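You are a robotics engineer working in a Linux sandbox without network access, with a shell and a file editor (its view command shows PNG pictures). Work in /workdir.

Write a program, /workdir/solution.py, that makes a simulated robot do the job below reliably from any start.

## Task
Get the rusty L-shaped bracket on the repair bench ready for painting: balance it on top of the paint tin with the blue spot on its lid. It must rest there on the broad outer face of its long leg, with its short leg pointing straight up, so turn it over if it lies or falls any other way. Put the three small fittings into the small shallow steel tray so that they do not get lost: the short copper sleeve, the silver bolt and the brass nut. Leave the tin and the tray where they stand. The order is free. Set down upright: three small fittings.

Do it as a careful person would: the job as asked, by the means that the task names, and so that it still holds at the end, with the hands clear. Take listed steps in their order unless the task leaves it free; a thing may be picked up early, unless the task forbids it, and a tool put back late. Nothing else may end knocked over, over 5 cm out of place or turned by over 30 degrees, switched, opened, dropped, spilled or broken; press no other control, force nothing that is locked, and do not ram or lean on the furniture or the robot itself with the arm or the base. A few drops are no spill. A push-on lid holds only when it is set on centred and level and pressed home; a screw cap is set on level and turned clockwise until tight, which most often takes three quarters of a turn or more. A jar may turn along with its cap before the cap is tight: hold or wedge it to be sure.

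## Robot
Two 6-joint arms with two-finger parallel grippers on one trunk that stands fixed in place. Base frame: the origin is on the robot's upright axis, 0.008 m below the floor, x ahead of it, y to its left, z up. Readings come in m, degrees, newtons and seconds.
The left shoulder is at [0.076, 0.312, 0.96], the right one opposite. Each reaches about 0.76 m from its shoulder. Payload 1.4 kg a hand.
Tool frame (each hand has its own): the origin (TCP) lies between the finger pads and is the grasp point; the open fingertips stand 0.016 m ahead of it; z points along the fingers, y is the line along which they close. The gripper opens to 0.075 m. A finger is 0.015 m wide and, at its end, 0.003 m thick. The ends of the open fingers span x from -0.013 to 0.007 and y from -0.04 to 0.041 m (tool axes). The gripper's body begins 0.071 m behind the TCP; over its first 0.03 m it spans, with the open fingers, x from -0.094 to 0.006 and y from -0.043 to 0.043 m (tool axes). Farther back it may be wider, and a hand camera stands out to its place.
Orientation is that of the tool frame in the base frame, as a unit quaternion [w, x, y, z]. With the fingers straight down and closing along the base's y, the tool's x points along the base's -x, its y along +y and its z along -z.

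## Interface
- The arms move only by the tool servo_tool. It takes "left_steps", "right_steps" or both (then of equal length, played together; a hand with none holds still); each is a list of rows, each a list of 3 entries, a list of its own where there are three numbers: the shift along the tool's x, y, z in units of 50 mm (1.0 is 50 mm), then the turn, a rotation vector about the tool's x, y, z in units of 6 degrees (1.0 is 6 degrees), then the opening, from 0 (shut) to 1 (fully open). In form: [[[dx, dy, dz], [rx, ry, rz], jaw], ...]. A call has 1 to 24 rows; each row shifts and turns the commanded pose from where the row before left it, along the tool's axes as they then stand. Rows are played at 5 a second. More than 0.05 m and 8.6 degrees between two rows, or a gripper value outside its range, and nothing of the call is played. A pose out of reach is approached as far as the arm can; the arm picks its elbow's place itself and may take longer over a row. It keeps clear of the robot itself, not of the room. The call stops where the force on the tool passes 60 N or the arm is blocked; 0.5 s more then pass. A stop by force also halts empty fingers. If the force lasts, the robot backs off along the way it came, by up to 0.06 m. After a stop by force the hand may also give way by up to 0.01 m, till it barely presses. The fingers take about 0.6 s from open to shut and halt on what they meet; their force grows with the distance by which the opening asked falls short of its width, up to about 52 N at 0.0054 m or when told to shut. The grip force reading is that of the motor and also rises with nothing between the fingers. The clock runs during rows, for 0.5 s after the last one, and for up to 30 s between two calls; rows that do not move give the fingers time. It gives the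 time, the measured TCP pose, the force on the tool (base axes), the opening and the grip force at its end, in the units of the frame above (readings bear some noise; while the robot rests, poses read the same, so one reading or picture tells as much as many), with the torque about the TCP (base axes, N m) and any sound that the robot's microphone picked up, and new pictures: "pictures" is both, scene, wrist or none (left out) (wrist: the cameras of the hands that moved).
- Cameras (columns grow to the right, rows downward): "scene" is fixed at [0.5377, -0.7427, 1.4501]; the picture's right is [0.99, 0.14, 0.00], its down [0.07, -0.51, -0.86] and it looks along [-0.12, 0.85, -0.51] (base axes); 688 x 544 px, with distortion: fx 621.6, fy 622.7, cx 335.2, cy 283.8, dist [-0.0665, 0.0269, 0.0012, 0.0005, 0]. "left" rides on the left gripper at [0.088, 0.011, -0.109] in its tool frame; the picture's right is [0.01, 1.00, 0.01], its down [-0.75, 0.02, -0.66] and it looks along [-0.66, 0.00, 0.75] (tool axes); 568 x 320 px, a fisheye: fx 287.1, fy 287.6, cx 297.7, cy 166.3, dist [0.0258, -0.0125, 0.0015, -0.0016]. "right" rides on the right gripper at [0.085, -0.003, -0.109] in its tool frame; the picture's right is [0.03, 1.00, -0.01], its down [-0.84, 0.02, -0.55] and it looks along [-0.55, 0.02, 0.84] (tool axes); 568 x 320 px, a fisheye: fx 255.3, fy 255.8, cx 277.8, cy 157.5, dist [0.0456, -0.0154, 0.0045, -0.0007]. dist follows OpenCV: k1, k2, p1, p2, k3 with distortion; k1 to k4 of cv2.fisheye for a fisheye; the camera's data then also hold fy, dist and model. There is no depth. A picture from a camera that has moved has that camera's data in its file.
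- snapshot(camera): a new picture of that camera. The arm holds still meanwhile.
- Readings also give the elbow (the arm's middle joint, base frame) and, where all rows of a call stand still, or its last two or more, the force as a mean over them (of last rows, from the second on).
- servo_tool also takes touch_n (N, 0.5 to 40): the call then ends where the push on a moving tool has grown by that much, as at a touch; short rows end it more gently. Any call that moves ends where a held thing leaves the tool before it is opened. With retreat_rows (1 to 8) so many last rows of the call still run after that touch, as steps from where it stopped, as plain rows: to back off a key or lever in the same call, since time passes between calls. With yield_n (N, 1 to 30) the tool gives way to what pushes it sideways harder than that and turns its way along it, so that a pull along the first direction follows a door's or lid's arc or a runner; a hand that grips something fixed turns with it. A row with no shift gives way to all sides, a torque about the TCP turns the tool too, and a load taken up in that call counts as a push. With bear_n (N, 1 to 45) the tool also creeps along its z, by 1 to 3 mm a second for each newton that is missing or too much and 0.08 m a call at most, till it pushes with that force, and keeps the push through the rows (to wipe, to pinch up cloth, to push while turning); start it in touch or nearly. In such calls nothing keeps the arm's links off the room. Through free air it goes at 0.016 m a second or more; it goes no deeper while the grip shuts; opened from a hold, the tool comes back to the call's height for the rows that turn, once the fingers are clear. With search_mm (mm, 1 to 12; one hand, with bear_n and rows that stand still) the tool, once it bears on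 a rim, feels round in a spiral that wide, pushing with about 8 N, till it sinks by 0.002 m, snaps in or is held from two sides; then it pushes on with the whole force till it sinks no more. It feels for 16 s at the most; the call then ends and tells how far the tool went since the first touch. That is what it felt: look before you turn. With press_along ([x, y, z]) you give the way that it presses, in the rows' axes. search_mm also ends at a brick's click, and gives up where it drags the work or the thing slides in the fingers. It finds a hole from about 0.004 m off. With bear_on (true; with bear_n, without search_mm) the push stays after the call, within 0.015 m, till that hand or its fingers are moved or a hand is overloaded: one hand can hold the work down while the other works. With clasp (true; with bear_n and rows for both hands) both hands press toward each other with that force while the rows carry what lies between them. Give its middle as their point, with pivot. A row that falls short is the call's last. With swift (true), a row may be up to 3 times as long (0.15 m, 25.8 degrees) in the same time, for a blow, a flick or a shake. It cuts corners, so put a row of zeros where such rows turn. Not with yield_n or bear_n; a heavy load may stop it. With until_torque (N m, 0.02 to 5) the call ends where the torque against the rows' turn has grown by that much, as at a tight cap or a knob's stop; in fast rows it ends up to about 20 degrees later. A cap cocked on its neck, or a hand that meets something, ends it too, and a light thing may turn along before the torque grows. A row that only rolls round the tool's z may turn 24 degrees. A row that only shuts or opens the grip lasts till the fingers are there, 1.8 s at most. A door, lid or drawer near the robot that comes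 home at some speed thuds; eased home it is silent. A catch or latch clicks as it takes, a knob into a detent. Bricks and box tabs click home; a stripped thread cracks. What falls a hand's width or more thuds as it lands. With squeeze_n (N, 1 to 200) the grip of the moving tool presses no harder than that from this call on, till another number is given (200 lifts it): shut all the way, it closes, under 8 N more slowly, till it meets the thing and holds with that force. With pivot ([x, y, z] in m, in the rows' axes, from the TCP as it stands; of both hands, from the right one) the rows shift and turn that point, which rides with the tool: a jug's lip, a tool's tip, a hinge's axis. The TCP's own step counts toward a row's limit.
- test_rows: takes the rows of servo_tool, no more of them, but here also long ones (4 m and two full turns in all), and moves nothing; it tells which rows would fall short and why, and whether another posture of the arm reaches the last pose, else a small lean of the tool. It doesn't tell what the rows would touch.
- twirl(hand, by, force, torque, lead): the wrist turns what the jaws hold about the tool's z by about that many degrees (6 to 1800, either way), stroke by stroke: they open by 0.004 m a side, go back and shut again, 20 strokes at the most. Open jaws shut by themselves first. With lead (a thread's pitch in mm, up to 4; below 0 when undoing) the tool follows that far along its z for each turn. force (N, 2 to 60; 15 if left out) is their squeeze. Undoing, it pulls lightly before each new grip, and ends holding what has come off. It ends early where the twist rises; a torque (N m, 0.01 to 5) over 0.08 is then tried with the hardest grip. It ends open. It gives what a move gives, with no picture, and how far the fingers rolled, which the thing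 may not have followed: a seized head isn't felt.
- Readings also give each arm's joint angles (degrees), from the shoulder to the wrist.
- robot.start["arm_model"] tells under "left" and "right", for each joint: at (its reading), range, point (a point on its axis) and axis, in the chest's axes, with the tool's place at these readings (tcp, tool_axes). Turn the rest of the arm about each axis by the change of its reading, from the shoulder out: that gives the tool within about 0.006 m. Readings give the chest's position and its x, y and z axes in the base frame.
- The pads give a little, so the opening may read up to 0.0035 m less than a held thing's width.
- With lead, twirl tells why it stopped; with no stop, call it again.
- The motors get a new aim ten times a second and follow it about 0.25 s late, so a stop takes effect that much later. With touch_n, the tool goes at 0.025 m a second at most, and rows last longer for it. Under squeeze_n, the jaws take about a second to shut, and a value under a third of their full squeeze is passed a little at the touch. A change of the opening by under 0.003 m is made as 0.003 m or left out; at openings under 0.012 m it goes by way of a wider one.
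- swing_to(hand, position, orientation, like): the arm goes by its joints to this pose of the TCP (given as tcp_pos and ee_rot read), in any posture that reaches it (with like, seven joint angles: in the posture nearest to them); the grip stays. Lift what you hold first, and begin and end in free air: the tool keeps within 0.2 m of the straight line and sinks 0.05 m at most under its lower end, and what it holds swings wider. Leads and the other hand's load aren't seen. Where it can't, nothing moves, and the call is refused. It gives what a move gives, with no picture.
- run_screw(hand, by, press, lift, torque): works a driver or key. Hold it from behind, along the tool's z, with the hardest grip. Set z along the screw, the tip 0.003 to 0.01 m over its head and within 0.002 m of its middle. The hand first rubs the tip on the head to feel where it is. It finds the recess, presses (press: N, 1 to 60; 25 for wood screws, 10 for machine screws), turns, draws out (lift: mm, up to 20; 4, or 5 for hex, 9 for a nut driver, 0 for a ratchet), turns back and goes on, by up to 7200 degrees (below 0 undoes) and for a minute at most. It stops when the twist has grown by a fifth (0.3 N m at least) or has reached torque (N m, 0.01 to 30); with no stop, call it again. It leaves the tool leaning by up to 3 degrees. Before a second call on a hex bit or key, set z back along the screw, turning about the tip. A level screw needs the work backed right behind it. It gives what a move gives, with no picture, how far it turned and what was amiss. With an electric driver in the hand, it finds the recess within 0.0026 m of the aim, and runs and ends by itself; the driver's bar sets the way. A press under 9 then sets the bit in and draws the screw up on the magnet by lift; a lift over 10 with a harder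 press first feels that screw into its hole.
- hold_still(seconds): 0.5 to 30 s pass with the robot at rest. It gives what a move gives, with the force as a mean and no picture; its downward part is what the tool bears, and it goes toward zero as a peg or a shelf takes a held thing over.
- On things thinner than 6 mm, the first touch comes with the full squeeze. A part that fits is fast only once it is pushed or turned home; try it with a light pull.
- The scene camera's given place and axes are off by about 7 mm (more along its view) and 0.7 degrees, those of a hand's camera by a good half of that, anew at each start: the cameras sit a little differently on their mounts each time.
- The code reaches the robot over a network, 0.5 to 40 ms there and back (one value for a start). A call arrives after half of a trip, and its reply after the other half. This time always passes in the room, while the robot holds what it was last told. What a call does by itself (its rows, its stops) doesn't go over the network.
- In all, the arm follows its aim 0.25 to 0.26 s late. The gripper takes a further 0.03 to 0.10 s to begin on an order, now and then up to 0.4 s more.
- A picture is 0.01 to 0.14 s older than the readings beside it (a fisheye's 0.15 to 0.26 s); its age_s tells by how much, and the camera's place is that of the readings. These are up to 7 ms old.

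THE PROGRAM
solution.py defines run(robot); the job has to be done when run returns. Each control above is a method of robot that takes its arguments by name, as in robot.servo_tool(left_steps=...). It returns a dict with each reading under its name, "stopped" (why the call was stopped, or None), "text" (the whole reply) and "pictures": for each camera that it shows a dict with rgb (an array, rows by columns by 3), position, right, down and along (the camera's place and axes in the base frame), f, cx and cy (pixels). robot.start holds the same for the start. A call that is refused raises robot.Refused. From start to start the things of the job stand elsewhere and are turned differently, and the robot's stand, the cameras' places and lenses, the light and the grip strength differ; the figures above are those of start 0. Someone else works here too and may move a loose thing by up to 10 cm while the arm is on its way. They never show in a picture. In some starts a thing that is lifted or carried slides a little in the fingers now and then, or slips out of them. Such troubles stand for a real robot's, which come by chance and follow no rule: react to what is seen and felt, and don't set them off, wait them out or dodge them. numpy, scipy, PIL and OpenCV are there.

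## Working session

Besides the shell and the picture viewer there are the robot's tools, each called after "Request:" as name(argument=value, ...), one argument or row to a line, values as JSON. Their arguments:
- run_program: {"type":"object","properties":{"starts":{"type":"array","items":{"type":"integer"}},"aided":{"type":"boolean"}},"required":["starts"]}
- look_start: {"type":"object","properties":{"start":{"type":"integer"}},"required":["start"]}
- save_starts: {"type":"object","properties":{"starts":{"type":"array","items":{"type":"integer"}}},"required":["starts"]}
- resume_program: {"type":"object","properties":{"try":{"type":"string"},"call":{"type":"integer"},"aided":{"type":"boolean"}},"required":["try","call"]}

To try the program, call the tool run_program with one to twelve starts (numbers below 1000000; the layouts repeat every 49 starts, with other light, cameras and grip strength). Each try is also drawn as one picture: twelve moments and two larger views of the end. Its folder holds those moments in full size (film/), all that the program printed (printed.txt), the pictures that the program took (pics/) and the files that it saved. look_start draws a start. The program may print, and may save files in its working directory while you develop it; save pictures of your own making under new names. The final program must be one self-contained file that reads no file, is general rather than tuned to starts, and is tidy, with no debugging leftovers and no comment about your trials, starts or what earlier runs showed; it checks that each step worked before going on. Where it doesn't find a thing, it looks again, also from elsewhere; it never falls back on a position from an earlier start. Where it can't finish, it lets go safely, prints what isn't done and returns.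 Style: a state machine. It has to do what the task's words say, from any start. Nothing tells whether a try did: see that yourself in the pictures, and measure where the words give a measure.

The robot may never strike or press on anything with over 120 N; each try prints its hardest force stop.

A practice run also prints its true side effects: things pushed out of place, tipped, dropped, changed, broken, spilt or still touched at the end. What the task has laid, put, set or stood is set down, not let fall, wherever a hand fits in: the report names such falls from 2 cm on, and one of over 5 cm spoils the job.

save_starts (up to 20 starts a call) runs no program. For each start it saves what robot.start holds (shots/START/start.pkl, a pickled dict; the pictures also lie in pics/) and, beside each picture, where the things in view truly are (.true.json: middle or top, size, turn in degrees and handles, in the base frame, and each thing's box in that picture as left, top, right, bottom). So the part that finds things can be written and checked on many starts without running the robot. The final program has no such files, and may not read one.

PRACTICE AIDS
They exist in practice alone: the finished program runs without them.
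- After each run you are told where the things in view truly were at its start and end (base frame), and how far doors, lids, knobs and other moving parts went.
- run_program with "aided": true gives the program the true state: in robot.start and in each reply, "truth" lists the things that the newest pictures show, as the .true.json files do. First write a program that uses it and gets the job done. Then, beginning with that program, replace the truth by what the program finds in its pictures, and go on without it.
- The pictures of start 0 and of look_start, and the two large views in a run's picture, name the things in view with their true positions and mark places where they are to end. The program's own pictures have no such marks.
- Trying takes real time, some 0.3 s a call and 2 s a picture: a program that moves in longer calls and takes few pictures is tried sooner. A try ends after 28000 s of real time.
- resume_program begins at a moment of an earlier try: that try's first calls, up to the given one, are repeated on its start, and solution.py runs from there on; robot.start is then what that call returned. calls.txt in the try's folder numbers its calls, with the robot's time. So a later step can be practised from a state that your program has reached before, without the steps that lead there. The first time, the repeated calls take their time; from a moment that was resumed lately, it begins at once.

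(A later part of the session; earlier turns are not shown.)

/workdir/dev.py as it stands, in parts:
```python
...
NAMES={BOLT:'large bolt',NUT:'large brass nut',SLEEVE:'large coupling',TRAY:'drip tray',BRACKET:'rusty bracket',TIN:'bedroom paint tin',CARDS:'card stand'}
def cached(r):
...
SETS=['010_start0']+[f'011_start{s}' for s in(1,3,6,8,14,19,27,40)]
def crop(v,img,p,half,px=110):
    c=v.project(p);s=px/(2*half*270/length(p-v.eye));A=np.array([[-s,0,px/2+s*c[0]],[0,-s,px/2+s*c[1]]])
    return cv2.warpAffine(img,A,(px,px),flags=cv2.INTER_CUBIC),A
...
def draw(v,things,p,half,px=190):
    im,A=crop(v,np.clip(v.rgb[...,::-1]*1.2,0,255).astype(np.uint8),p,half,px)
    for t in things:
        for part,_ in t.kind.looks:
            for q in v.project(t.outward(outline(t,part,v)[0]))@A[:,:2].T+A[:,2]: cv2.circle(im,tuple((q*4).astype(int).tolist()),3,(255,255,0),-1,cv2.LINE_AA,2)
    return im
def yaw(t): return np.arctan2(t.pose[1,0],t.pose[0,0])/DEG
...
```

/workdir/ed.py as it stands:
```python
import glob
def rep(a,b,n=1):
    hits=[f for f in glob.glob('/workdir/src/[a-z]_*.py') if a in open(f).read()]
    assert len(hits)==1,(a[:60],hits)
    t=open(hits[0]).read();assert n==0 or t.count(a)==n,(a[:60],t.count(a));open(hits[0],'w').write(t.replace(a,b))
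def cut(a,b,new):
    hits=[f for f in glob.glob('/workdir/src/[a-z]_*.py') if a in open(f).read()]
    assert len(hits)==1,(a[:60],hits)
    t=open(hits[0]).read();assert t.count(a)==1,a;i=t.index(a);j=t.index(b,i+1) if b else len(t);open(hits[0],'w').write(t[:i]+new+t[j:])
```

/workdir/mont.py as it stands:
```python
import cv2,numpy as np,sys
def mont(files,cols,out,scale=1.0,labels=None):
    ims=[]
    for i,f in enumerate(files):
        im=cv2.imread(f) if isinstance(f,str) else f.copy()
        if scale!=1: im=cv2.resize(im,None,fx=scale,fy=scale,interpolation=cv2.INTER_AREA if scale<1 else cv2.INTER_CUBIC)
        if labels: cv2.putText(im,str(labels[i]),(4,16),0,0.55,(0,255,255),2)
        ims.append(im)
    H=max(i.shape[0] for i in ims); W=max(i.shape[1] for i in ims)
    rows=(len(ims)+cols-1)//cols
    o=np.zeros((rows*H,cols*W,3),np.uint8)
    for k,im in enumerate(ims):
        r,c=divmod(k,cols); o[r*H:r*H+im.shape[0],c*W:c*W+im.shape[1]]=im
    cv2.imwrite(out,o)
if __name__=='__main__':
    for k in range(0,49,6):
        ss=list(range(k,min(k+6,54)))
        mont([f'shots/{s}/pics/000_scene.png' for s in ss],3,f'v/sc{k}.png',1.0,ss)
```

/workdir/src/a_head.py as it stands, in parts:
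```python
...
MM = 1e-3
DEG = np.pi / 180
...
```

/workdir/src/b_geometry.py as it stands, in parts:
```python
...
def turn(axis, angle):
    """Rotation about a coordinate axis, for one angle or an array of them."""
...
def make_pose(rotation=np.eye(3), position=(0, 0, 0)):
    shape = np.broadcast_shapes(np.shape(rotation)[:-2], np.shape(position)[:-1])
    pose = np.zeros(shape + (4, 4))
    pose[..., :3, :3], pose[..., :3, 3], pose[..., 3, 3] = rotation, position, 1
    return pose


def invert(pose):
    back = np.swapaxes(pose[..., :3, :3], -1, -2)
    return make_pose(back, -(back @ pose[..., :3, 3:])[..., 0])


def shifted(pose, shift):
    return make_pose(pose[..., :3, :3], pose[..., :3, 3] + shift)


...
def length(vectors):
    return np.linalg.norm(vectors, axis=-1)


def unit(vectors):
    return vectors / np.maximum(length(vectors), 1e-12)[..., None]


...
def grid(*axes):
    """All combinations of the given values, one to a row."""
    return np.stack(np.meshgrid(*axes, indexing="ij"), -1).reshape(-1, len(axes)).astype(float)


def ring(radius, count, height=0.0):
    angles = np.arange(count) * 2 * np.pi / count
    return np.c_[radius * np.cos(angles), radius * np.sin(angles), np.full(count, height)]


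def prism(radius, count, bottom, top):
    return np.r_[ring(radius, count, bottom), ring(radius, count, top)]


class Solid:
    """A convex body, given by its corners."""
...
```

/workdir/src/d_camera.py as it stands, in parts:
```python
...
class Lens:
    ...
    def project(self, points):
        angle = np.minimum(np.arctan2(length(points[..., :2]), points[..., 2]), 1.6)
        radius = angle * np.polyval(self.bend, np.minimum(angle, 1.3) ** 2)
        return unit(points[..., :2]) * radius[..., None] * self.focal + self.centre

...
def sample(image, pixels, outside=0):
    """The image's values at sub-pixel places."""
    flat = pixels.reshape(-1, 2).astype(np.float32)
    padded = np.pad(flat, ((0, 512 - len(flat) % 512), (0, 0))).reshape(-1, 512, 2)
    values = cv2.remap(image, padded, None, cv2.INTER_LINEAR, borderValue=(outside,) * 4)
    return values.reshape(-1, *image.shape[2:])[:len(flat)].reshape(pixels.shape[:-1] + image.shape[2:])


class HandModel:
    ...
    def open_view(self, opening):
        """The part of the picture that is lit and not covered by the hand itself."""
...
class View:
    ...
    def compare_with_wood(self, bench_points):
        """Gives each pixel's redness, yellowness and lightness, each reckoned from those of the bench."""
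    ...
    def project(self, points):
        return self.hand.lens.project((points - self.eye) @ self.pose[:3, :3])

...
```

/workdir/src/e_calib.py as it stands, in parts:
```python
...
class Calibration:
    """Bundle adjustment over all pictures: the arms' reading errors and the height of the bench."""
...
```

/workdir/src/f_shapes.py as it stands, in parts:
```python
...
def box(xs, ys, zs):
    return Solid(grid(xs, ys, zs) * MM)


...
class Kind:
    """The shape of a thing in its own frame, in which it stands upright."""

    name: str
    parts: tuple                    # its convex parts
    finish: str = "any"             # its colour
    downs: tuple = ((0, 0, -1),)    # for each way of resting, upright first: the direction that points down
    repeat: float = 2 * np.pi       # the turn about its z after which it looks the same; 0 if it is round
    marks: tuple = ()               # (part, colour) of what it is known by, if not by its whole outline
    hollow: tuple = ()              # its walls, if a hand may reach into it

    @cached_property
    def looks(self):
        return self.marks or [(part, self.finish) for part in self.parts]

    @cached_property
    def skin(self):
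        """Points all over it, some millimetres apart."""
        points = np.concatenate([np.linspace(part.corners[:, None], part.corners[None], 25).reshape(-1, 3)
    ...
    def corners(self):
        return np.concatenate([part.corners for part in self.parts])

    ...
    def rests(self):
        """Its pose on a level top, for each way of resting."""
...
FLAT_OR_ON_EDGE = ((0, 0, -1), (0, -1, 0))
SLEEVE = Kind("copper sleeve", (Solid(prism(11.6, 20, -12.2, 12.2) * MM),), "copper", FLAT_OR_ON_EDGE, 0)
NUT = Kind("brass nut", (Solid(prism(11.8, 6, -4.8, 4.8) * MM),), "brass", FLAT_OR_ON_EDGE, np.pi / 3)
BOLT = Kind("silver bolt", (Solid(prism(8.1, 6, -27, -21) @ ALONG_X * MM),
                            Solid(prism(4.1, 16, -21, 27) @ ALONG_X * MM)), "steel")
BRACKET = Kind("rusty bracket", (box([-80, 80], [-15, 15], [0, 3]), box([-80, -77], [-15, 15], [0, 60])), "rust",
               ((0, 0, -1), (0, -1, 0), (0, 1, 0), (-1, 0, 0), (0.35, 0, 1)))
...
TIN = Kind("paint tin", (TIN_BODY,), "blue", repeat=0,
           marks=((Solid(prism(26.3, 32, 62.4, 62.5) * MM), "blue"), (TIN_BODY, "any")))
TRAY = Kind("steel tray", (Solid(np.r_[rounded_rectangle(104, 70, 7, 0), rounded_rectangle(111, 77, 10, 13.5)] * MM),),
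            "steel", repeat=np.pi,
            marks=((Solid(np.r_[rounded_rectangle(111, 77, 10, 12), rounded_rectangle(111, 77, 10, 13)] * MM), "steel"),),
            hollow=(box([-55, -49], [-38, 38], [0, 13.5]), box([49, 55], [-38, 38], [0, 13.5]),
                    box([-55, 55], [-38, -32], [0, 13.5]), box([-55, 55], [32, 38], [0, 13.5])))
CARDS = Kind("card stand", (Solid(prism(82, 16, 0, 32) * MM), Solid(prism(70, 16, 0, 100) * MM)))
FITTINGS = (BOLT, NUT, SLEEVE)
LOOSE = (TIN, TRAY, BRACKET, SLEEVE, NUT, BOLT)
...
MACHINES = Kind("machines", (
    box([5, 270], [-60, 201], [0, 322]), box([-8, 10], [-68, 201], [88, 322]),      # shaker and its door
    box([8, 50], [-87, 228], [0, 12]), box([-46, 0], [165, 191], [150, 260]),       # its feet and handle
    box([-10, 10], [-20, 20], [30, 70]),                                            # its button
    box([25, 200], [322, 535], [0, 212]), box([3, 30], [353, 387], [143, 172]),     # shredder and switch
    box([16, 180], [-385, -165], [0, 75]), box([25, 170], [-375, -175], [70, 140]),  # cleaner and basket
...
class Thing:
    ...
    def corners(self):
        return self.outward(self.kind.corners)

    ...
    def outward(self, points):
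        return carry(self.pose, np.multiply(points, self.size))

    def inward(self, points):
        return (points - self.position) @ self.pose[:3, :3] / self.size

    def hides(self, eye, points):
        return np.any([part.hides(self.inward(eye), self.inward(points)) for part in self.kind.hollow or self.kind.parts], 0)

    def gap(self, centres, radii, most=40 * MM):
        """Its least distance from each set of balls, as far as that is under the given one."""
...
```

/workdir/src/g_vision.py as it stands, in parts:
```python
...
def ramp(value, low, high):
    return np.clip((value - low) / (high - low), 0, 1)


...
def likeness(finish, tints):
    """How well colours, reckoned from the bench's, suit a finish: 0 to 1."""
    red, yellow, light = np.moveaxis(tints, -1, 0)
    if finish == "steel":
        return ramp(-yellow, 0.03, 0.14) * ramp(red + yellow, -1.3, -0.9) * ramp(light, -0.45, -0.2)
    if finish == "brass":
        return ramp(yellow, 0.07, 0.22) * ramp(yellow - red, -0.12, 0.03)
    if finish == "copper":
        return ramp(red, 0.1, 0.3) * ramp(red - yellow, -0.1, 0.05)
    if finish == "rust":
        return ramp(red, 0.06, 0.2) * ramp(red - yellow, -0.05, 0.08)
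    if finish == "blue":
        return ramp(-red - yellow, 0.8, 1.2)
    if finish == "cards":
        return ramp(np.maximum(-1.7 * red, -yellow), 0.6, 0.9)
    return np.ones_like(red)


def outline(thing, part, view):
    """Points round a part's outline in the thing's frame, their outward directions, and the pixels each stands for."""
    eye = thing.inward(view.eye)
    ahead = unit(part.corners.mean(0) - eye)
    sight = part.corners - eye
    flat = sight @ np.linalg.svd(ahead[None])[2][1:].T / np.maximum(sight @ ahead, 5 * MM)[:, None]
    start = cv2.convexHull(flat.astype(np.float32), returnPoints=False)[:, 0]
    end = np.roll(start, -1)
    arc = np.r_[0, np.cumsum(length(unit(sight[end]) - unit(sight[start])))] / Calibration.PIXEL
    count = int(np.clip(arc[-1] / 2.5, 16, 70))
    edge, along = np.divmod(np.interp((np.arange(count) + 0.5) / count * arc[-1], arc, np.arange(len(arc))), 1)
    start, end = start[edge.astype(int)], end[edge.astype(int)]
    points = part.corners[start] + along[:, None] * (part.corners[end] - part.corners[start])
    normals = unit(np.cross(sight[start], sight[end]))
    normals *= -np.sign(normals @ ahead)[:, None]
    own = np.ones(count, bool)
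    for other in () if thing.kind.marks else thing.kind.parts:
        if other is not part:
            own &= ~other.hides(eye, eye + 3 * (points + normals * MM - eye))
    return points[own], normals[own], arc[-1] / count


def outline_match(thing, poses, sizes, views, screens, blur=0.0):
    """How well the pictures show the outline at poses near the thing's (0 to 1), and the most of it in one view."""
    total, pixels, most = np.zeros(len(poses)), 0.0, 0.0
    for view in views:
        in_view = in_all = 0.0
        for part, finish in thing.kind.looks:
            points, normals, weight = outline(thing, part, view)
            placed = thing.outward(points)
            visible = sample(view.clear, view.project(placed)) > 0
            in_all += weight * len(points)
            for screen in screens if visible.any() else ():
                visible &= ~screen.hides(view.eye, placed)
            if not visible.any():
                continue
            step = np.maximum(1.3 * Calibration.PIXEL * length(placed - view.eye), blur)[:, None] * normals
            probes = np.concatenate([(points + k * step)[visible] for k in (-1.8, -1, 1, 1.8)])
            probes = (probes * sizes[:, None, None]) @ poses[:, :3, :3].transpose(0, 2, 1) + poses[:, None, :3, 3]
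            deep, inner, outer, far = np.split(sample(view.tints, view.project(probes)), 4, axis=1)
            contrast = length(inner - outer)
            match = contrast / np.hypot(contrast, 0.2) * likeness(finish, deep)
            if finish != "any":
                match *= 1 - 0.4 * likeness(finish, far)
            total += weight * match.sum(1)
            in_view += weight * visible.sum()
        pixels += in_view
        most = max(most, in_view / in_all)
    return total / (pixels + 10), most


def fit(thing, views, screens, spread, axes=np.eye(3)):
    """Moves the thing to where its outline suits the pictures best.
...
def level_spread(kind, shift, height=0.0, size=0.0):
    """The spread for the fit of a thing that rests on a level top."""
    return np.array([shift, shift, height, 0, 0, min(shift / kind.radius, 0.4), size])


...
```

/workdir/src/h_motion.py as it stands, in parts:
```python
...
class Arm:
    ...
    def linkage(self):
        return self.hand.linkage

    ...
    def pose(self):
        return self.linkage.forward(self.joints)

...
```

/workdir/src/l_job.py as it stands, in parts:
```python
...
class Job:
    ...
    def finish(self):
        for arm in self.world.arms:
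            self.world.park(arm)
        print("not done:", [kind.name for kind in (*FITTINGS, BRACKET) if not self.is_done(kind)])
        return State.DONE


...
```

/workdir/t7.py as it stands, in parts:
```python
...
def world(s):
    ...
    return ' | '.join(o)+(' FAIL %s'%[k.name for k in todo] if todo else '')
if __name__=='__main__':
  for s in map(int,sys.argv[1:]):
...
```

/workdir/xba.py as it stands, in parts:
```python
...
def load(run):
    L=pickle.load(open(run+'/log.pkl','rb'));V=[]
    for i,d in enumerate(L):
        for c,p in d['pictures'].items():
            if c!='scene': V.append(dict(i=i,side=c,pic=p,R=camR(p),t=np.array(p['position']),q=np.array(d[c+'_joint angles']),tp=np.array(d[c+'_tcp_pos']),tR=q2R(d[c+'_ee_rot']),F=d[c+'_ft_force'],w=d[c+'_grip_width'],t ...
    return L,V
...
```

View /workdir/v/a.png

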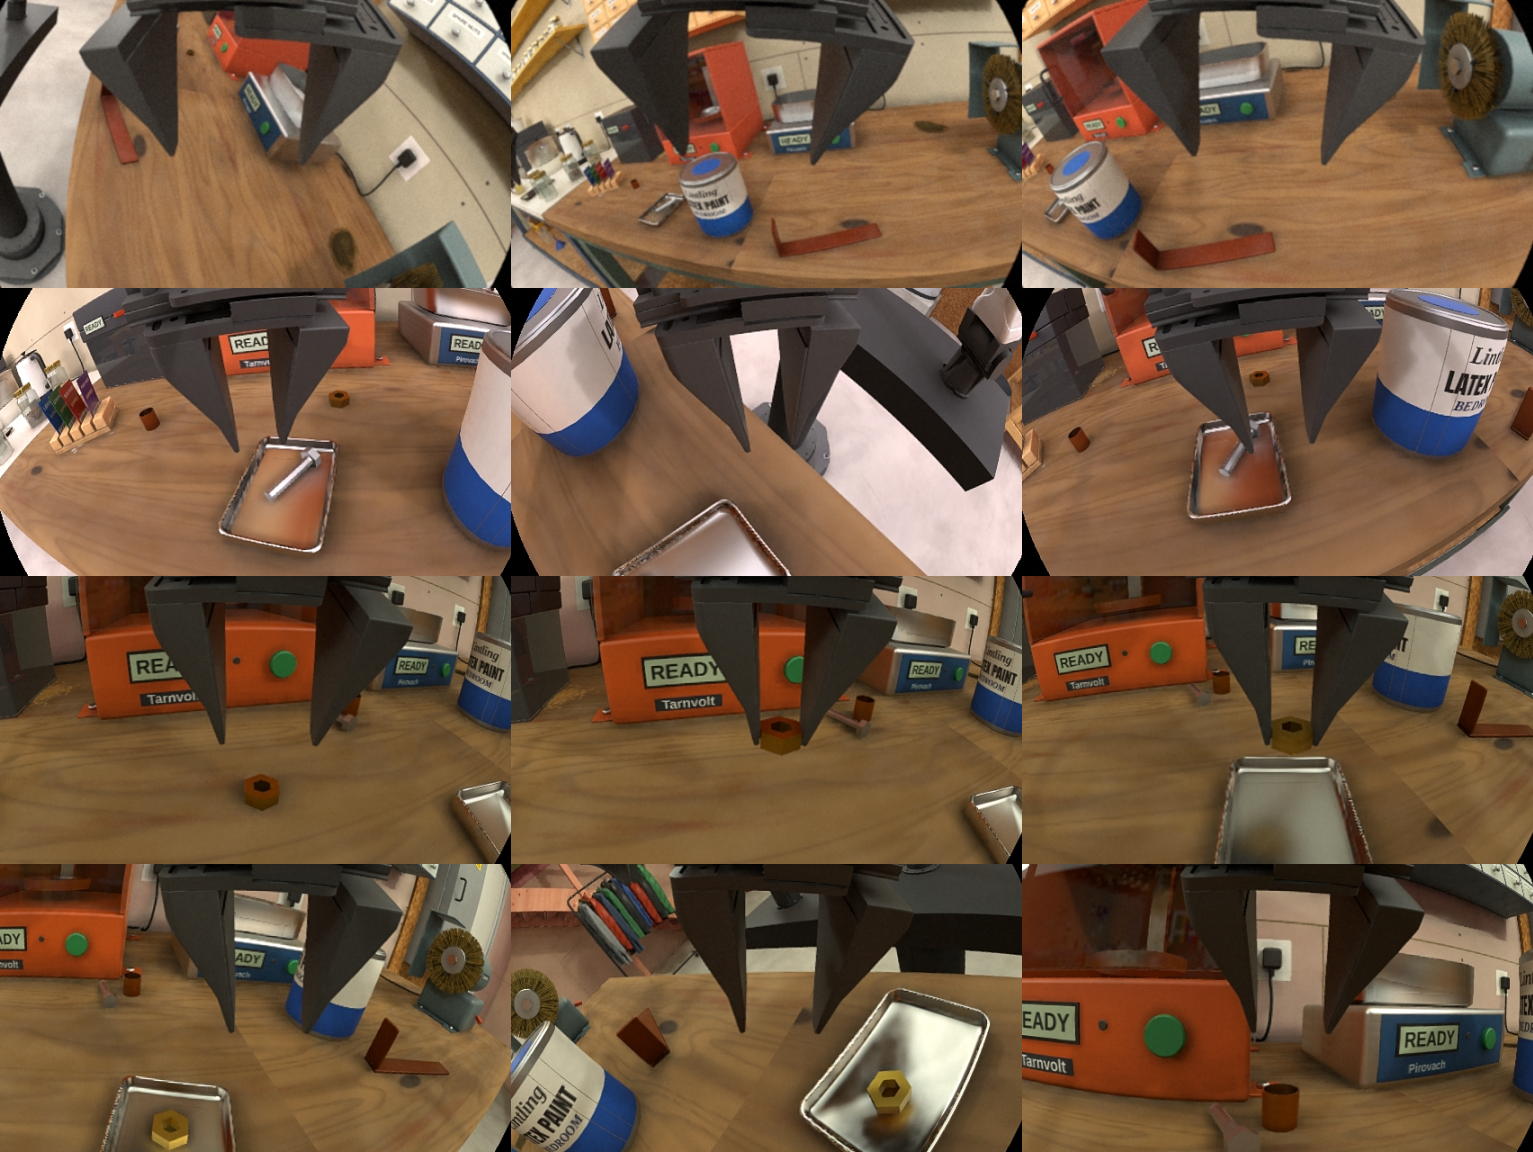

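```bash
cd /workdir && cat >> dev.py <<'E'
def labelled(r):
    """views with per-view true things (mapped to the calibration's gauge)"""
    V,h,M,th,T=cached(r);g=M.outward(grid(np.arange(-.33,0,.015),np.arange(-.66,.6,.015),[0]))
    G=th[TIN].pose@invert(make_pose(turn(Z,T[NAMES[TIN]]['yaw']*DEG),T[NAMES[TIN]]['centre']));z0=T[NAMES[TIN]]['foot_top_z'][0];cur=dict(T)
    for v in V:
        v.compare_with_wood(g);cur.update(v.truth);v.things={}
        for k,n in NAMES.items():
            t=cur[n];P=G@make_pose(turn(Z,(t['yaw']+30*(k is NUT))*DEG)@k.rests[0][:3,:3],t['centre'])
            size=t['size'][0]/np.ptp(k.corners[:,0]) if k is not CARDS else 1
            P[2,3]=h+(t['foot_top_z'][0] if k in (TRAY,BRACKET,CARDS) else t['centre'][2])-z0
            v.things[k]=Thing(k,P,size,seen=n in v.truth,score=t['tilt'])
    return V,M
E
cat > t9.py <<'E'
from dev import *
ims=[]
for r in ['012_start0','012_start1','011_start3','011_start8']:
    V,M=labelled(r)
    for k in (NUT,SLEEVE):
        W=sorted([v for v in V if v.things[k].seen and sample(v.clear,v.project(v.things[k].corners)).mean()>.4],key=lambda v:length(v.eye-v.things[k].position))[:3 if r[2]=='2' else 1]
        for v in W: t=v.things[k];ims+=[draw(v,[t],t.position,.02,190)]
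        print(r,k.name,t.size)
mont(ims,8,'v/a.png')
E
python t9.py
```

```text
012_start0 brass nut 1.0169491525423728
012_start0 copper sleeve 0.9913793103448276
012_start1 brass nut 1.059322033898305
012_start1 copper sleeve 0.9913793103448276
011_start3 brass nut 0.9322033898305083
011_start3 copper sleeve 0.9482758620689655
011_start8 brass nut 1.0169491525423728
011_start8 copper sleeve 0.9913793103448276
```

View /workdir/v/a.png

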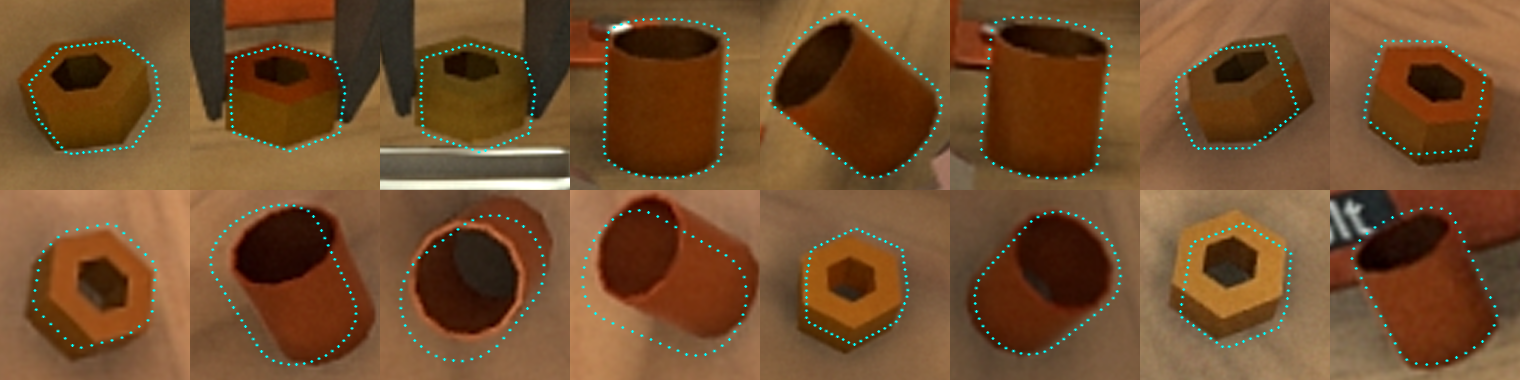

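```bash
cd /workdir && git add -A src *.py >/dev/null 2>&1; git -c user.name=me -c user.email=me@x commit -qm wip; cat > t10.py <<'E'
from dev import *
import collections
def evalset(r):
    V,M=labelled(r);rng=np.random.default_rng(1);R=[]
    for v in V:
        for k in LOOSE:
            t=v.things[k];sc=[M]+[o for kk,o in v.things.items() if kk not in (k,CARDS)]
            if not t.seen or t.score>6 or length(v.eye-t.position)>.36 or length(v.tool[:3,3]-t.position)<.03: continue
            p=fit(t,[v],sc,level_spread(k,3.5*MM,size=.02))
            if p.seen<.6: continue
            tray=k in FITTINGS and length(t.position-v.things[TRAY].position)<.05;neg=[]
            for i in range(6):
                q=replace(t,pose=shifted(t.pose,turn(Z,rng.uniform(0,7))[:,0]*rng.uniform(.03,.04 if tray else .1)))
                if M.gap(q.corners[None],0.)[0]<0 or len(neg)>1: continue
                q=fit(q,[v],sc,level_spread(k,3.5*MM,size=.02))
                if q.seen>.6 and length(q.position-t.position)>.025: neg.append(q.score)
            R.append((k.name+' tray'*int(tray),p.score,neg,length(p.position-t.position),p.size/t.size,r,V.index(v)))
    return R
if __name__=='__main__':
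    import multiprocessing as mp
    R=sum(mp.Pool(2).map(evalset,SETS+['012_start0','012_start1']+sys.argv[1:],1),[])
    for n in sorted({x[0] for x in R}):
        P=[x for x in R if x[0]==n];N=sum((x[2] for x in P),[]) or [0]
        print(n.ljust(18),len(P),'pos',np.percentile([x[1] for x in P],[0,5,25,50]).round(2),'neg',np.percentile(N,[50,90,100]).round(2),'err',np.percentile([x[3]*1e3 for x in P],[50,100]).round(1),'size',np.percentile([x[4] for x in P],[10,50,90]).round(2),min(P,key=lambda x:x[1])[5:])
E
time python t10.py
cat > /tmp/e.py <<'E'
from ed import *
rep('''    marks: tuple = ()               # (part, colour) of what it is known by, if not by its whole outline
''','''    marks: tuple = ()               # (part, colour) of what it is known by, if not by its whole outline
    mouths: tuple = ()              # the ends of its bore
''')
rep('''        return self.marks or [(part, self.finish) for part in self.parts]''','''        return self.marks or [(part, self.finish) for part in self.parts] + [(mouth, "dark") for mouth in self.mouths]''')
cut('SLEEVE = Kind(','BOLT = Kind(','''SLEEVE = Kind("copper sleeve", (Solid(prism(11.6, 20, -12.2, 12.2) * MM),), "copper", FLAT_OR_ON_EDGE, 0,
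              mouths=tuple(Solid(prism(10.3, 20, 0.99 * end, end) * MM) for end in (-12.2, 12.2)))
NUT = Kind("brass nut", (Solid(prism(11.8, 6, -4.8, 4.8) * MM),), "brass", FLAT_OR_ON_EDGE, np.pi / 3,
           mouths=tuple(Solid(prism(5.9, 6, 0.99 * end, end) * MM) for end in (-4.8, 4.8)))
''')
cut('    if finish == "brass":','    if finish == "blue":','''    if finish == "brass":
        return ramp(np.maximum(yellow, red), 0.05, 0.2) * (0.5 + 0.5 * ramp(yellow - red, -0.15, 0.03))
    if finish == "copper":
        return ramp(red, 0.08, 0.28)
    if finish == "rust":
        return ramp(red, 0.06, 0.2) * (0.5 + 0.5 * ramp(red - yellow, -0.05, 0.08))
''')
cut('    own = np.ones(count, bool)','    return points[own]','''    own = np.full(count, part not in thing.kind.mouths or ahead @ unit(part.corners.mean(0)) < -0.25)
    for other in thing.kind.parts:
        if other is not part and part in thing.kind.parts:
            own &= ~other.hides(eye, eye + 3 * (points + normals * MM - eye))
''')
cut('            step = np.maximum(1.3','            total += weight','''            step = np.maximum(PAR[0] * Calibration.PIXEL * length(placed - view.eye), blur)[:, None] * normals
            aside = np.cross(step, unit(points - thing.inward(view.eye)))
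            probes = np.concatenate([(points + offset)[visible] for offset in (-2.2 * step, -step, step, 2.2 * step, aside, -aside)])
            probes = (probes * sizes[:, None, None]) @ poses[:, :3, :3].transpose(0, 2, 1) + poses[:, None, :3, 3]
            match = edge_match(finish, *np.split(sample(view.tints, view.project(probes)), 6, axis=1))
''')
rep('def outline_match(','''PAR = eval(__import__("os").environ.get("PAR", "[1.3, 0.1, 0.5, 0.35]"))


def edge_match(finish, deep, inner, outer, far, before, after):
    """How well colours sampled across an outline, and two along it, show the edge of something with this finish."""
    across, along, inside, outside = (np.einsum("...i,...i", change, change)
                                      for change in (inner - outer, before - after, deep - inner, outer - far))
    edge = (across - along) / (across + along + PAR[2] * (inside + outside) + PAR[1] ** 2)
    suits = ramp((outer - inner)[..., 2], 0, 0.05) if finish == "dark" else likeness(finish, (deep + inner) / 2)
    return edge * (PAR[3] + (1 - PAR[3]) * suits)


def outline_match(''')
E
PYTHONPATH=. python /tmp/e.py; time python t10.py
```

```text
brass nut          49 pos [0.59 0.69 0.78 0.81] neg [0.   0.01 0.14] err [2.3 4.9] size [0.99 1.01 1.03] ('011_start6', 15)
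brass nut tray     2 pos [0.73 0.74 0.74 0.74] neg [0.07 0.18 0.2 ] err [1.9 2.1] size [0.99 1.01 1.03] ('012_start0', 64)
copper sleeve      74 pos [0.16 0.25 0.56 0.78] neg [0.   0.2  0.38] err [1.9 8.2] size [0.95 0.96 0.98] ('012_start0', 20)
paint tin          36 pos [0.49 0.61 0.75 0.82] neg [0.24 0.39 0.51] err [ 2.8 10.2] size [0.97 0.98 1.  ] ('011_start8', 10)
rusty bracket      29 pos [0.65 0.66 0.84 0.86] neg [0.05 0.41 0.59] err [1.9 4.3] size [0.97 0.98 1.  ] ('012_start0', 23)
silver bolt        63 pos [0.38 0.46 0.53 0.62] neg [0.01 0.14 0.39] err [2.6 7. ] size [0.96 0.99 1.01] ('011_start19', 11)
silver bolt tray   11 pos [0.27 0.31 0.38 0.4 ] neg [0.2  0.52 0.57] err [3.3 5.5] size [0.98 1.   1.03] ('012_start1', 34)
steel tray         61 pos [0.56 0.64 0.74 0.79] neg [0.14 0.29 0.47] err [3. 6.] size [0.98 1.   1.01] ('011_start14', 20)
brass nut          49 pos [0.54 0.63 0.7  0.73] neg [0.02 0.05 0.12] err [2.2 3.6] size [0.98 1.01 1.03] ('012_start0', 57)
brass nut tray     2 pos [0.53 0.53 0.56 0.59] neg [0.08 0.1  0.1 ] err [2.4 2.5] size [1.01 1.01 1.01] ('012_start0', 63)
copper sleeve      73 pos [0.58 0.64 0.71 0.77] neg [0.03 0.1  0.19] err [1.8 7.9] size [0.95 0.97 1.  ] ('012_start0', 62)
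paint tin          35 pos [0.42 0.48 0.61 0.68] neg [0.09 0.2  0.25] err [2.7 6.4] size [0.97 0.98 1.  ] ('011_start8', 10)
rusty bracket      29 pos [0.7  0.73 0.76 0.78] neg [0.07 0.3  0.45] err [1.9 4.6] size [0.96 0.98 1.  ] ('010_start0', 25)
silver bolt        63 pos [0.31 0.32 0.42 0.51] neg [0.02 0.05 0.26] err [2.6 6.8] size [0.98 0.99 1.02] ('011_start6', 13)
silver bolt tray   11 pos [0.27 0.33 0.43 0.49] neg [0.12 0.27 0.36] err [3.9 5.4] size [0.99 1.   1.03] ('012_start1', 34)
steel tray         60 pos [0.47 0.55 0.65 0.72] neg [0.1  0.24 0.42] err [3.  5.6] size [0.98 1.   1.02] ('012_start1', 30)bash: git: command not found

real	0m23.059s
user	0m42.198s
sys	0m0.315s

real	0m35.222s
user	1m5.112s
sys	0m0.299s
```

```bash
cd /workdir && mkdir -p bak && cp -r src bak/src_a; for p in "[1.3,0.06,0.5,0.35]" "[1.6,0.08,0.3,0.35]" "[1.3,0.06,0.2,0.5]"; do echo $p; PAR=$p python t10.py | cut -c1-85; done
cat > t9.py <<'E'
from dev import *
ims=[]
for r,i in [('012_start1',34),('011_start6',13),('011_start19',11),('012_start1',31),('012_start1',32),('012_start1',33),('012_start1',63),('012_start0',65)]:
    V,M=labelled(r);v=V[i];t=fit(v.things[BOLT],[v],[],level_spread(BOLT,.0035));ims+=[draw(v,[t],t.position,.035,190)];print(round(t.score,2),end=' ')
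mont(ims,8,'v/a.png')
E
python t9.py
```

```text
[1.3,0.06,0.5,0.35]
brass nut          49 pos [0.55 0.64 0.72 0.74] neg [0.03 0.08 0.13] err [2.2 3.5] si
brass nut tray     2 pos [0.56 0.56 0.58 0.61] neg [0.09 0.12 0.12] err [2.4 2.5] siz
copper sleeve      73 pos [0.59 0.65 0.72 0.77] neg [0.04 0.1  0.19] err [1.8 8. ] si
paint tin          36 pos [0.47 0.52 0.65 0.71] neg [0.1  0.22 0.54] err [2.9 8. ] si
rusty bracket      29 pos [0.72 0.75 0.79 0.81] neg [0.08 0.28 0.47] err [1.9 4.6] si
silver bolt        63 pos [0.36 0.39 0.48 0.56] neg [0.02 0.07 0.23] err [2.6 6.8] si
silver bolt tray   11 pos [0.33 0.38 0.48 0.53] neg [0.17 0.34 0.4 ] err [4.1 5.1] si
steel tray         60 pos [0.53 0.57 0.68 0.75] neg [0.11 0.26 0.45] err [3.  5.9] si
[1.6,0.08,0.3,0.35]
brass nut          49 pos [0.64 0.67 0.71 0.75] neg [0.02 0.08 0.11] err [2.2 3.5] si
brass nut tray     2 pos [0.57 0.57 0.59 0.61] neg [0.08 0.1  0.1 ] err [2.5 2.5] siz
copper sleeve      73 pos [0.57 0.7  0.77 0.82] neg [0.04 0.11 0.21] err [1.8 7.6] si
paint tin          36 pos [0.51 0.55 0.69 0.75] neg [0.1  0.22 0.51] err [2.3 8.5] si
rusty bracket      29 pos [0.75 0.78 0.82 0.85] neg [0.07 0.28 0.47] err [1.6 5.4] si
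silver bolt        63 pos [0.39 0.4  0.5  0.59] neg [0.02 0.05 0.28] err [2.6 6.9] si
silver bolt tray   11 pos [0.37 0.41 0.51 0.56] neg [0.15 0.36 0.43] err [3.4 5.1] si
steel tray         60 pos [0.57 0.6  0.69 0.74] neg [0.12 0.27 0.43] err [3.1 5.8] si
[1.3,0.06,0.2,0.5]
brass nut          49 pos [0.68 0.72 0.74 0.78] neg [0.04 0.1  0.17] err [2.2 3.5] si
brass nut tray     2 pos [0.62 0.62 0.64 0.67] neg [0.12 0.12 0.12] err [2.5 2.6] siz
copper sleeve      73 pos [0.61 0.69 0.77 0.82] neg [0.05 0.14 0.22] err [1.8 8. ] si
paint tin          36 pos [0.54 0.62 0.72 0.76] neg [0.12 0.26 0.62] err [2.6 9.3] si
rusty bracket      29 pos [0.76 0.79 0.83 0.85] neg [0.11 0.3  0.47] err [1.8 4.9] si
silver bolt        63 pos [0.39 0.42 0.52 0.59] neg [0.04 0.08 0.31] err [2.5 6.7] si
silver bolt tray   11 pos [0.35 0.42 0.51 0.58] neg [0.21 0.35 0.43] err [4.3 5.2] si
steel tray         60 pos [0.59 0.62 0.73 0.8 ] neg [0.12 0.29 0.47] err [3.  7.2] si
0.32 0.3 0.31 0.43 0.2 0.51 Traceback (most recent call last):
  File "/workdir/t9.py", line 4, in <module>
    V,M=labelled(r);v=V[i];t=fit(v.things[BOLT],[v],[],level_spread(BOLT,.0035));ims+=[draw(v,[t],t.position,.035,190)];print(round(t.score,2),end=' ')
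                      ~^^^
IndexError: list index out of range
```

View /workdir/v/a.png

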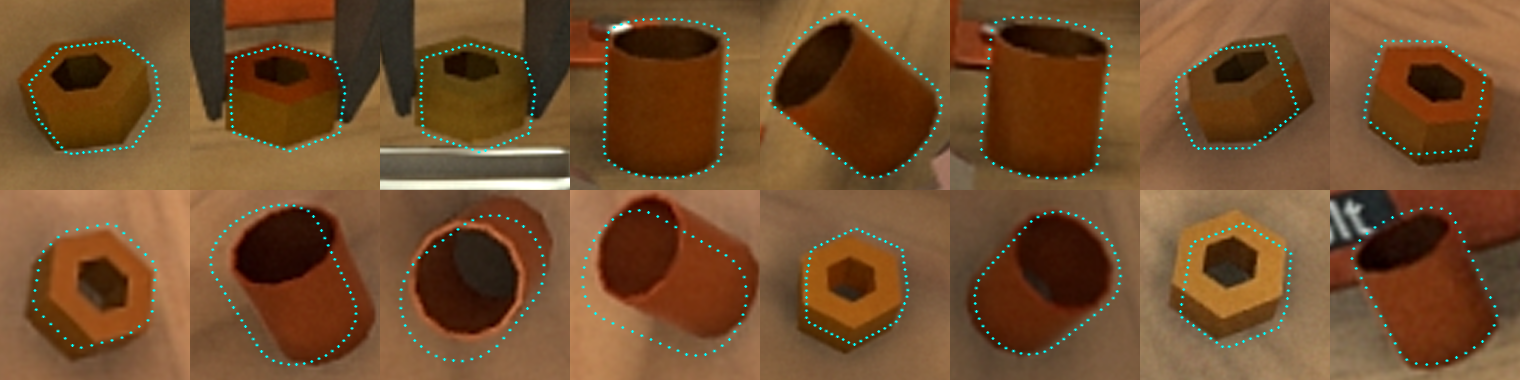

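```bash
cd /workdir && sed -i "s/('012_start1',63)/('012_start1',60)/" t9.py && PAR="[1.5,0.06,0.2,0.45]" python t9.py
```

```text
0.44 0.39 0.44 0.6 0.28 0.59 0.66 0.45 
```

View /workdir/v/a.png

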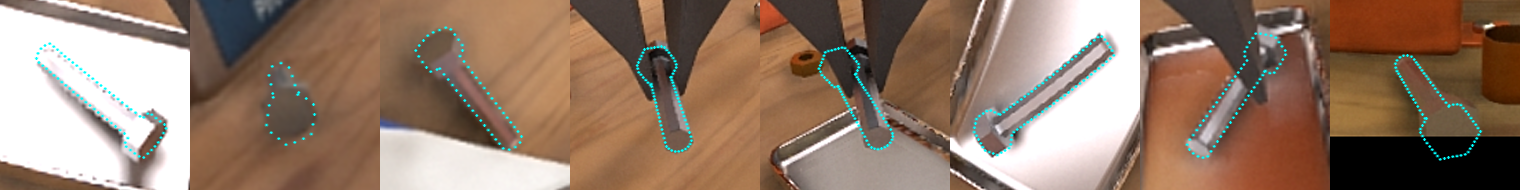

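```bash
cd /workdir && cat > /tmp/e.py <<'E'
from ed import *
cut('PAR = eval','def edge_match','')
rep('PAR[0]','1.5');rep('PAR[1]','0.06');rep('PAR[2]','0.2');rep('(PAR[3] + (1 - PAR[3]) * suits)','(0.45 + 0.55 * suits)')
E
PYTHONPATH=. python /tmp/e.py
cat > t11.py <<'E'
from t7 import *
def plan_view(W,label,extra=[]):
    im=np.full((330,500,3),255,np.uint8);px=lambda p:np.c_[250-p[:,1]*360,345-p[:,0]*360].astype(np.int32)
    for t in W.things.values():
        for part in t.kind.parts:
            if part.low[2]<.3: cv2.polylines(im,[cv2.convexHull(px(t.outward(part.corners)))],True,{BOLT:(255,0,0),NUT:(0,180,200),SLEEVE:(0,0,255),BRACKET:(0,60,150)}.get(t.kind,(90,90,90)),1,cv2.LINE_AA)
    for a in W.arms: cv2.polylines(im,[px(ring(.68,90)+a.linkage.base)],True,(0,200,0),1,cv2.LINE_AA);cv2.circle(im,tuple(px(a.linkage.base[None])[0].tolist()),3,(0,0,0))
    for e in extra: cv2.polylines(im,[px(e)],False,(255,0,255),1,cv2.LINE_AA)
    cv2.putText(im,label,(240,320),0,.6,(0,0,0));return im
if __name__=='__main__':
  ims=[]
  for s in map(int,sys.argv[1:]):
    W=world(s)
    if W is None: print(s,'no frame');continue
    o=''
    for k in LOOSE:
        if k in W.things:
            t=W.things[k];d=min(((t.position-a.linkage.base)[:2] for a in W.arms),key=length)
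            if length(d)>.64: o+=' %s %.3f'%(k.name.split()[1],length(d))+(' rel%.0f'%((yaw(t)-np.arctan2(d[1],d[0])/DEG+180)%360-180) if k is BOLT else '')
    print(s,o);ims.append(plan_view(W,str(s)))
  mont(ims,3,'v/a.png')
E
python t11.py 6 8 14 19 27 28 32 35 40 36 47; python -c "
import pickle;d=pickle.load(open('shots/0/start.pkl','rb'))['arm_model']['right'];print([(j['at'],j['range']) for j in d['joints']] if 'joints' in d else d)"
```

```text
6  bolt 0.683 rel-81
8 
14  sleeve 0.672
19  tin 0.683 sleeve 0.683 bolt 0.714 rel30
27  nut 0.661
28  bolt 0.720 rel5
32  bracket 0.651 sleeve 0.697 nut 0.661 bolt 0.691 rel36
35  bolt 0.689 rel-1
40  tin 0.726 sleeve 0.743 bolt 0.731 rel131
36 no frame
47  bolt 0.667 rel29
{'at': [0.08, 7.89, 0.0, 118.42, 53.46, 89.68, -0.31], 'range': [[-148.0, 173.0], [-88.0, 118.0], [0.0, 0.0], [2.0, 175.0], [-88.0, 88.0], [2.0, 178.0], [-118.0, 118.0]], 'point': [[0.06, -0.3, -0.0409], [0.08, -0.2999, 0.0], [0.08, -0.2999, 0.0], [0.1162, -0.2999, 0.2615], [0.3492, -0.2996, 0.1648], [0.389, -0.2996, 0.0909], [0.3496, -0.2994, 0.0555]], 'axis': [[0.0, 0.0, 1.0], [-0.0014, 1.0, 0.0], [0.0, 0.0, 0.0], [-0.0014, 1.0, 0.0], [-0.0014, 1.0, 0.0], [-1.0, -0.0014, -0.004], [0.004, 0.0056, -1.0]], 'slides': [False, False, False, False, False, False, False], 'tcp': [0.3061, -0.299, -0.0757], 'tool_axes': [[-1.0, -0.0068, -0.004], [-0.0068, 1.0, 0.0056], [0.004, 0.0056, -1.0]]}
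```

View /workdir/v/a.png

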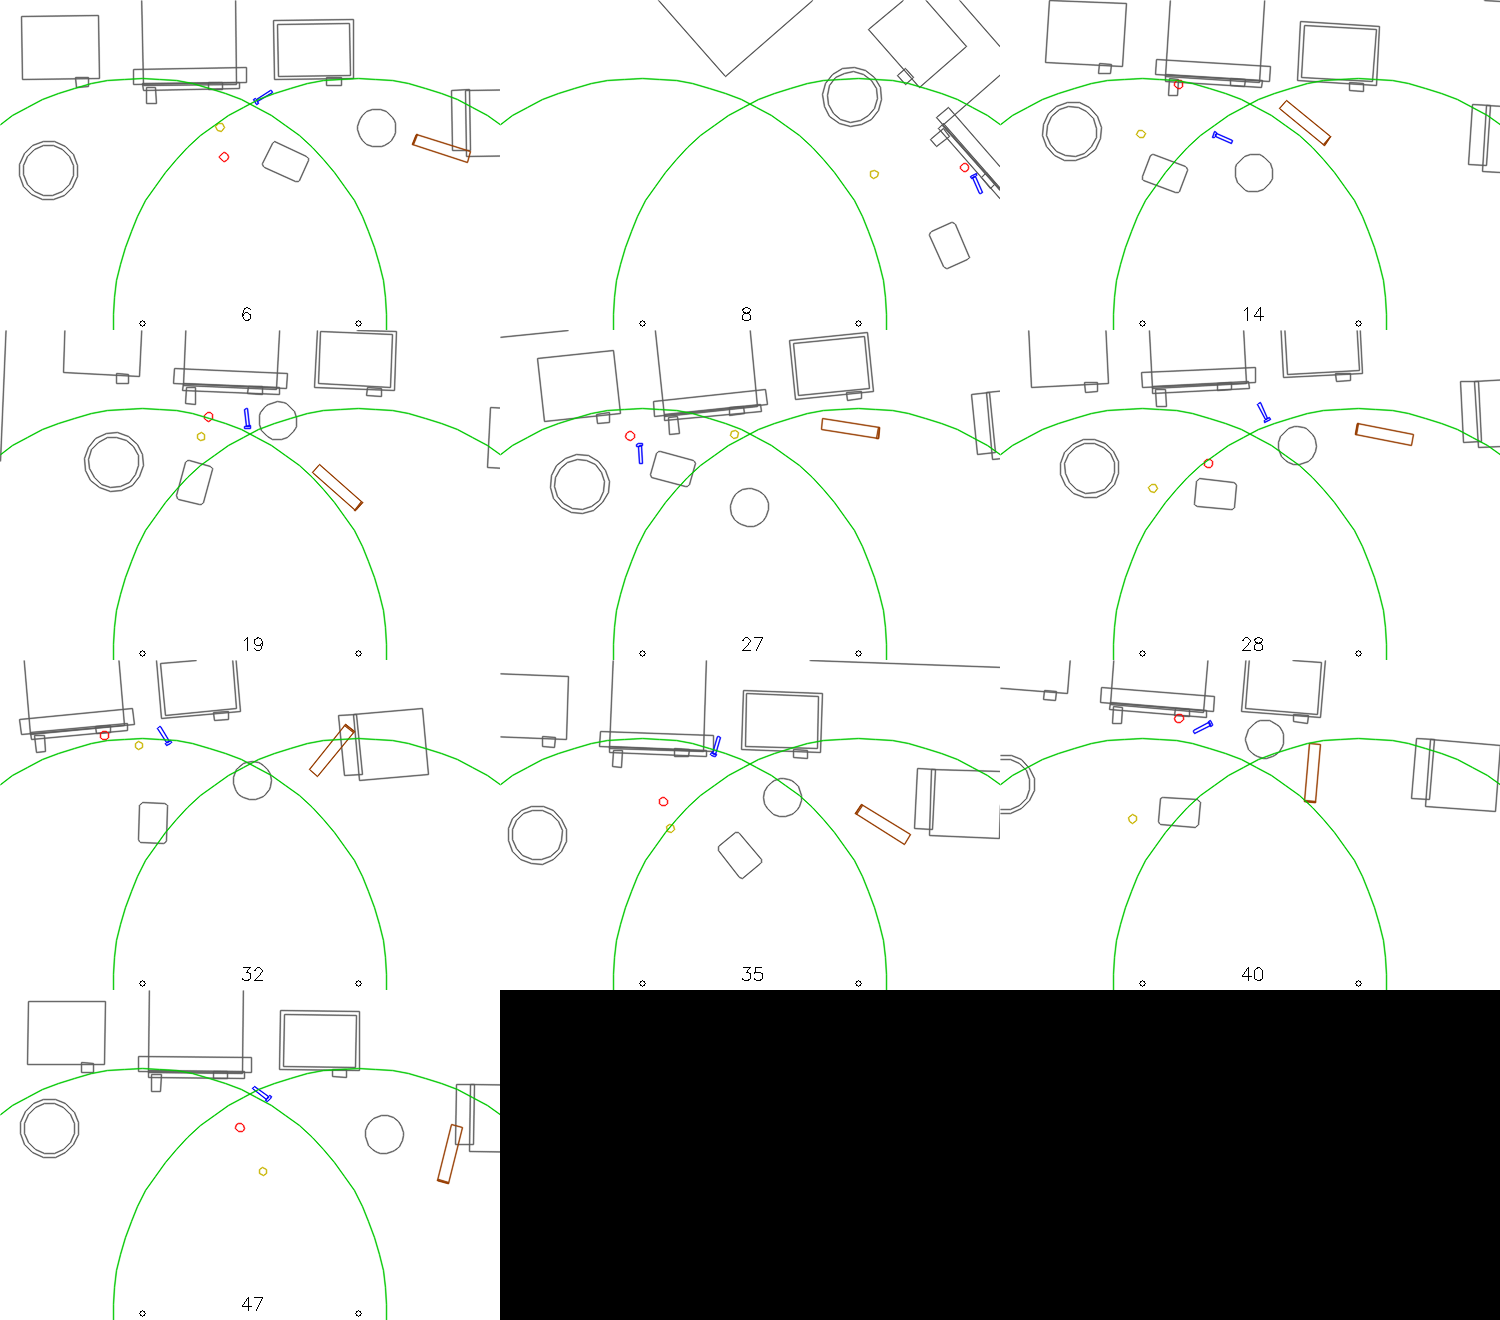

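```bash
cd /workdir && cat > t9.py <<'E'
from dev import *
ims=[]
def wire(v,M,parts,p,half,px=380):
    im,A=crop(v,np.clip(v.rgb[...,::-1]*1.3,0,255).astype(np.uint8),p,half,px)
    for part in parts:
        c=part.corners
        for i in range(len(c)):
            for j in range(i):
                if (np.abs(c[i]-c[j])>1e-6).sum()==1 and (len(c)==8 or abs(c[i,1]-c[j,1])>1e-6): cv2.polylines(im,[(v.project(M.outward(np.linspace(c[i],c[j],9)))@A[:,:2].T+A[:,2]).astype(np.int32)],False,(255,255,0),1,cv2.LINE_AA)
    return im
C=[]
for r in ['012_start0','012_start1','011_start6','011_start27','011_start3']:
    V,h,M,th,T=cached(r);t=Thing(Kind('w',(box([-150,-50],[-760,-660],[0,150]),)),M.pose);p=t.corners.mean(0)
    C+=[(v,M,p,unit(M.inward(v.eye)-M.inward(p)),length(v.eye-p)) for v in V if sample(v.hand.open_view(v.opening),v.project(t.corners)).mean()>.85 and length(v.eye-p)<.6]
S=[min(C,key=lambda c:c[4])]
for i in range(3): S.append(max(C,key=lambda c:min(length(c[3]-s[3]) for s in S)/c[4]))
mont([wire(v,M,[q for q in MACHINES.parts if q.high[1]<-.6],p,.19) for v,M,p,_,_ in S],4,'v/a.png');print([M.inward(v.eye) for v,M,*_ in S])
pickle.dump([(v,M.pose,p) for v,M,p,*_ in S],open('v/ww.pkl','wb'))
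print({n:(M.inward(np.array(t['centre'])),t['size']) for n,t in T.items() if 'wheel' in n or 'grind' in n})
E
python t9.py
```

```text
[array([-0.399, -0.558,  0.296]), array([-0.278, -0.259,  0.22 ]), array([-0.474, -0.558,  0.194]), array([-0.436, -0.43 ,  0.245])]Traceback (most recent call last):
  File "/workdir/t9.py", line 19, in <module>
    print({n:(M.inward(np.array(t['centre'])),t['size']) for n,t in T.items() if 'wheel' in n or 'grind' in n})
                                              ~^^^^^^^^
KeyError: 'size'
```

View /workdir/v/a.png

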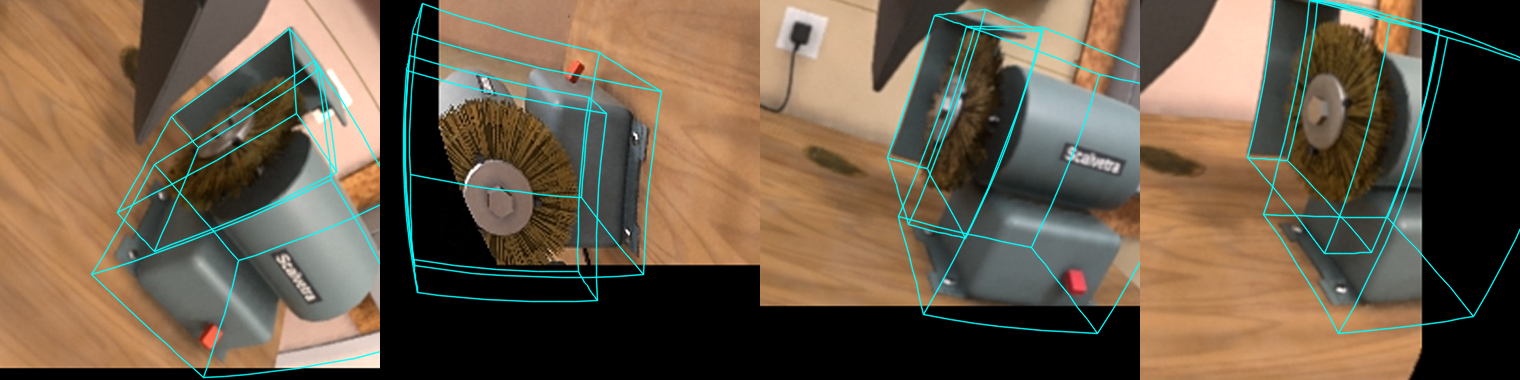

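```bash
cd /workdir && python - <<'E'
t=open('t9.py').read();exec(t[:t.index('C=[]')])
P=[Solid((prism(77,16,-14,20)@turn(X,np.pi/2)+[-104,-685,150])*MM),box([-26,-16],[-714,-656],[65,238]),box([-135,-16],[-714,-656],[228,238]),box([-180,-28],[-875,-718],[0,10]),box([-178,-30],[-860,-735],[0,95]),box([-166,-42],[-880,-712],[88,212]),box([-200,-178],[-842,-822],[35,60])]
mont([wire(v,Thing(MACHINES,M),P,p,.17) for v,M,p in pickle.load(open('v/ww.pkl','rb'))],4,'v/a.png');print(P[0].low,P[0].high)
E
```

```text
[-0.181 -0.699  0.073] [-0.027 -0.665  0.227]
```

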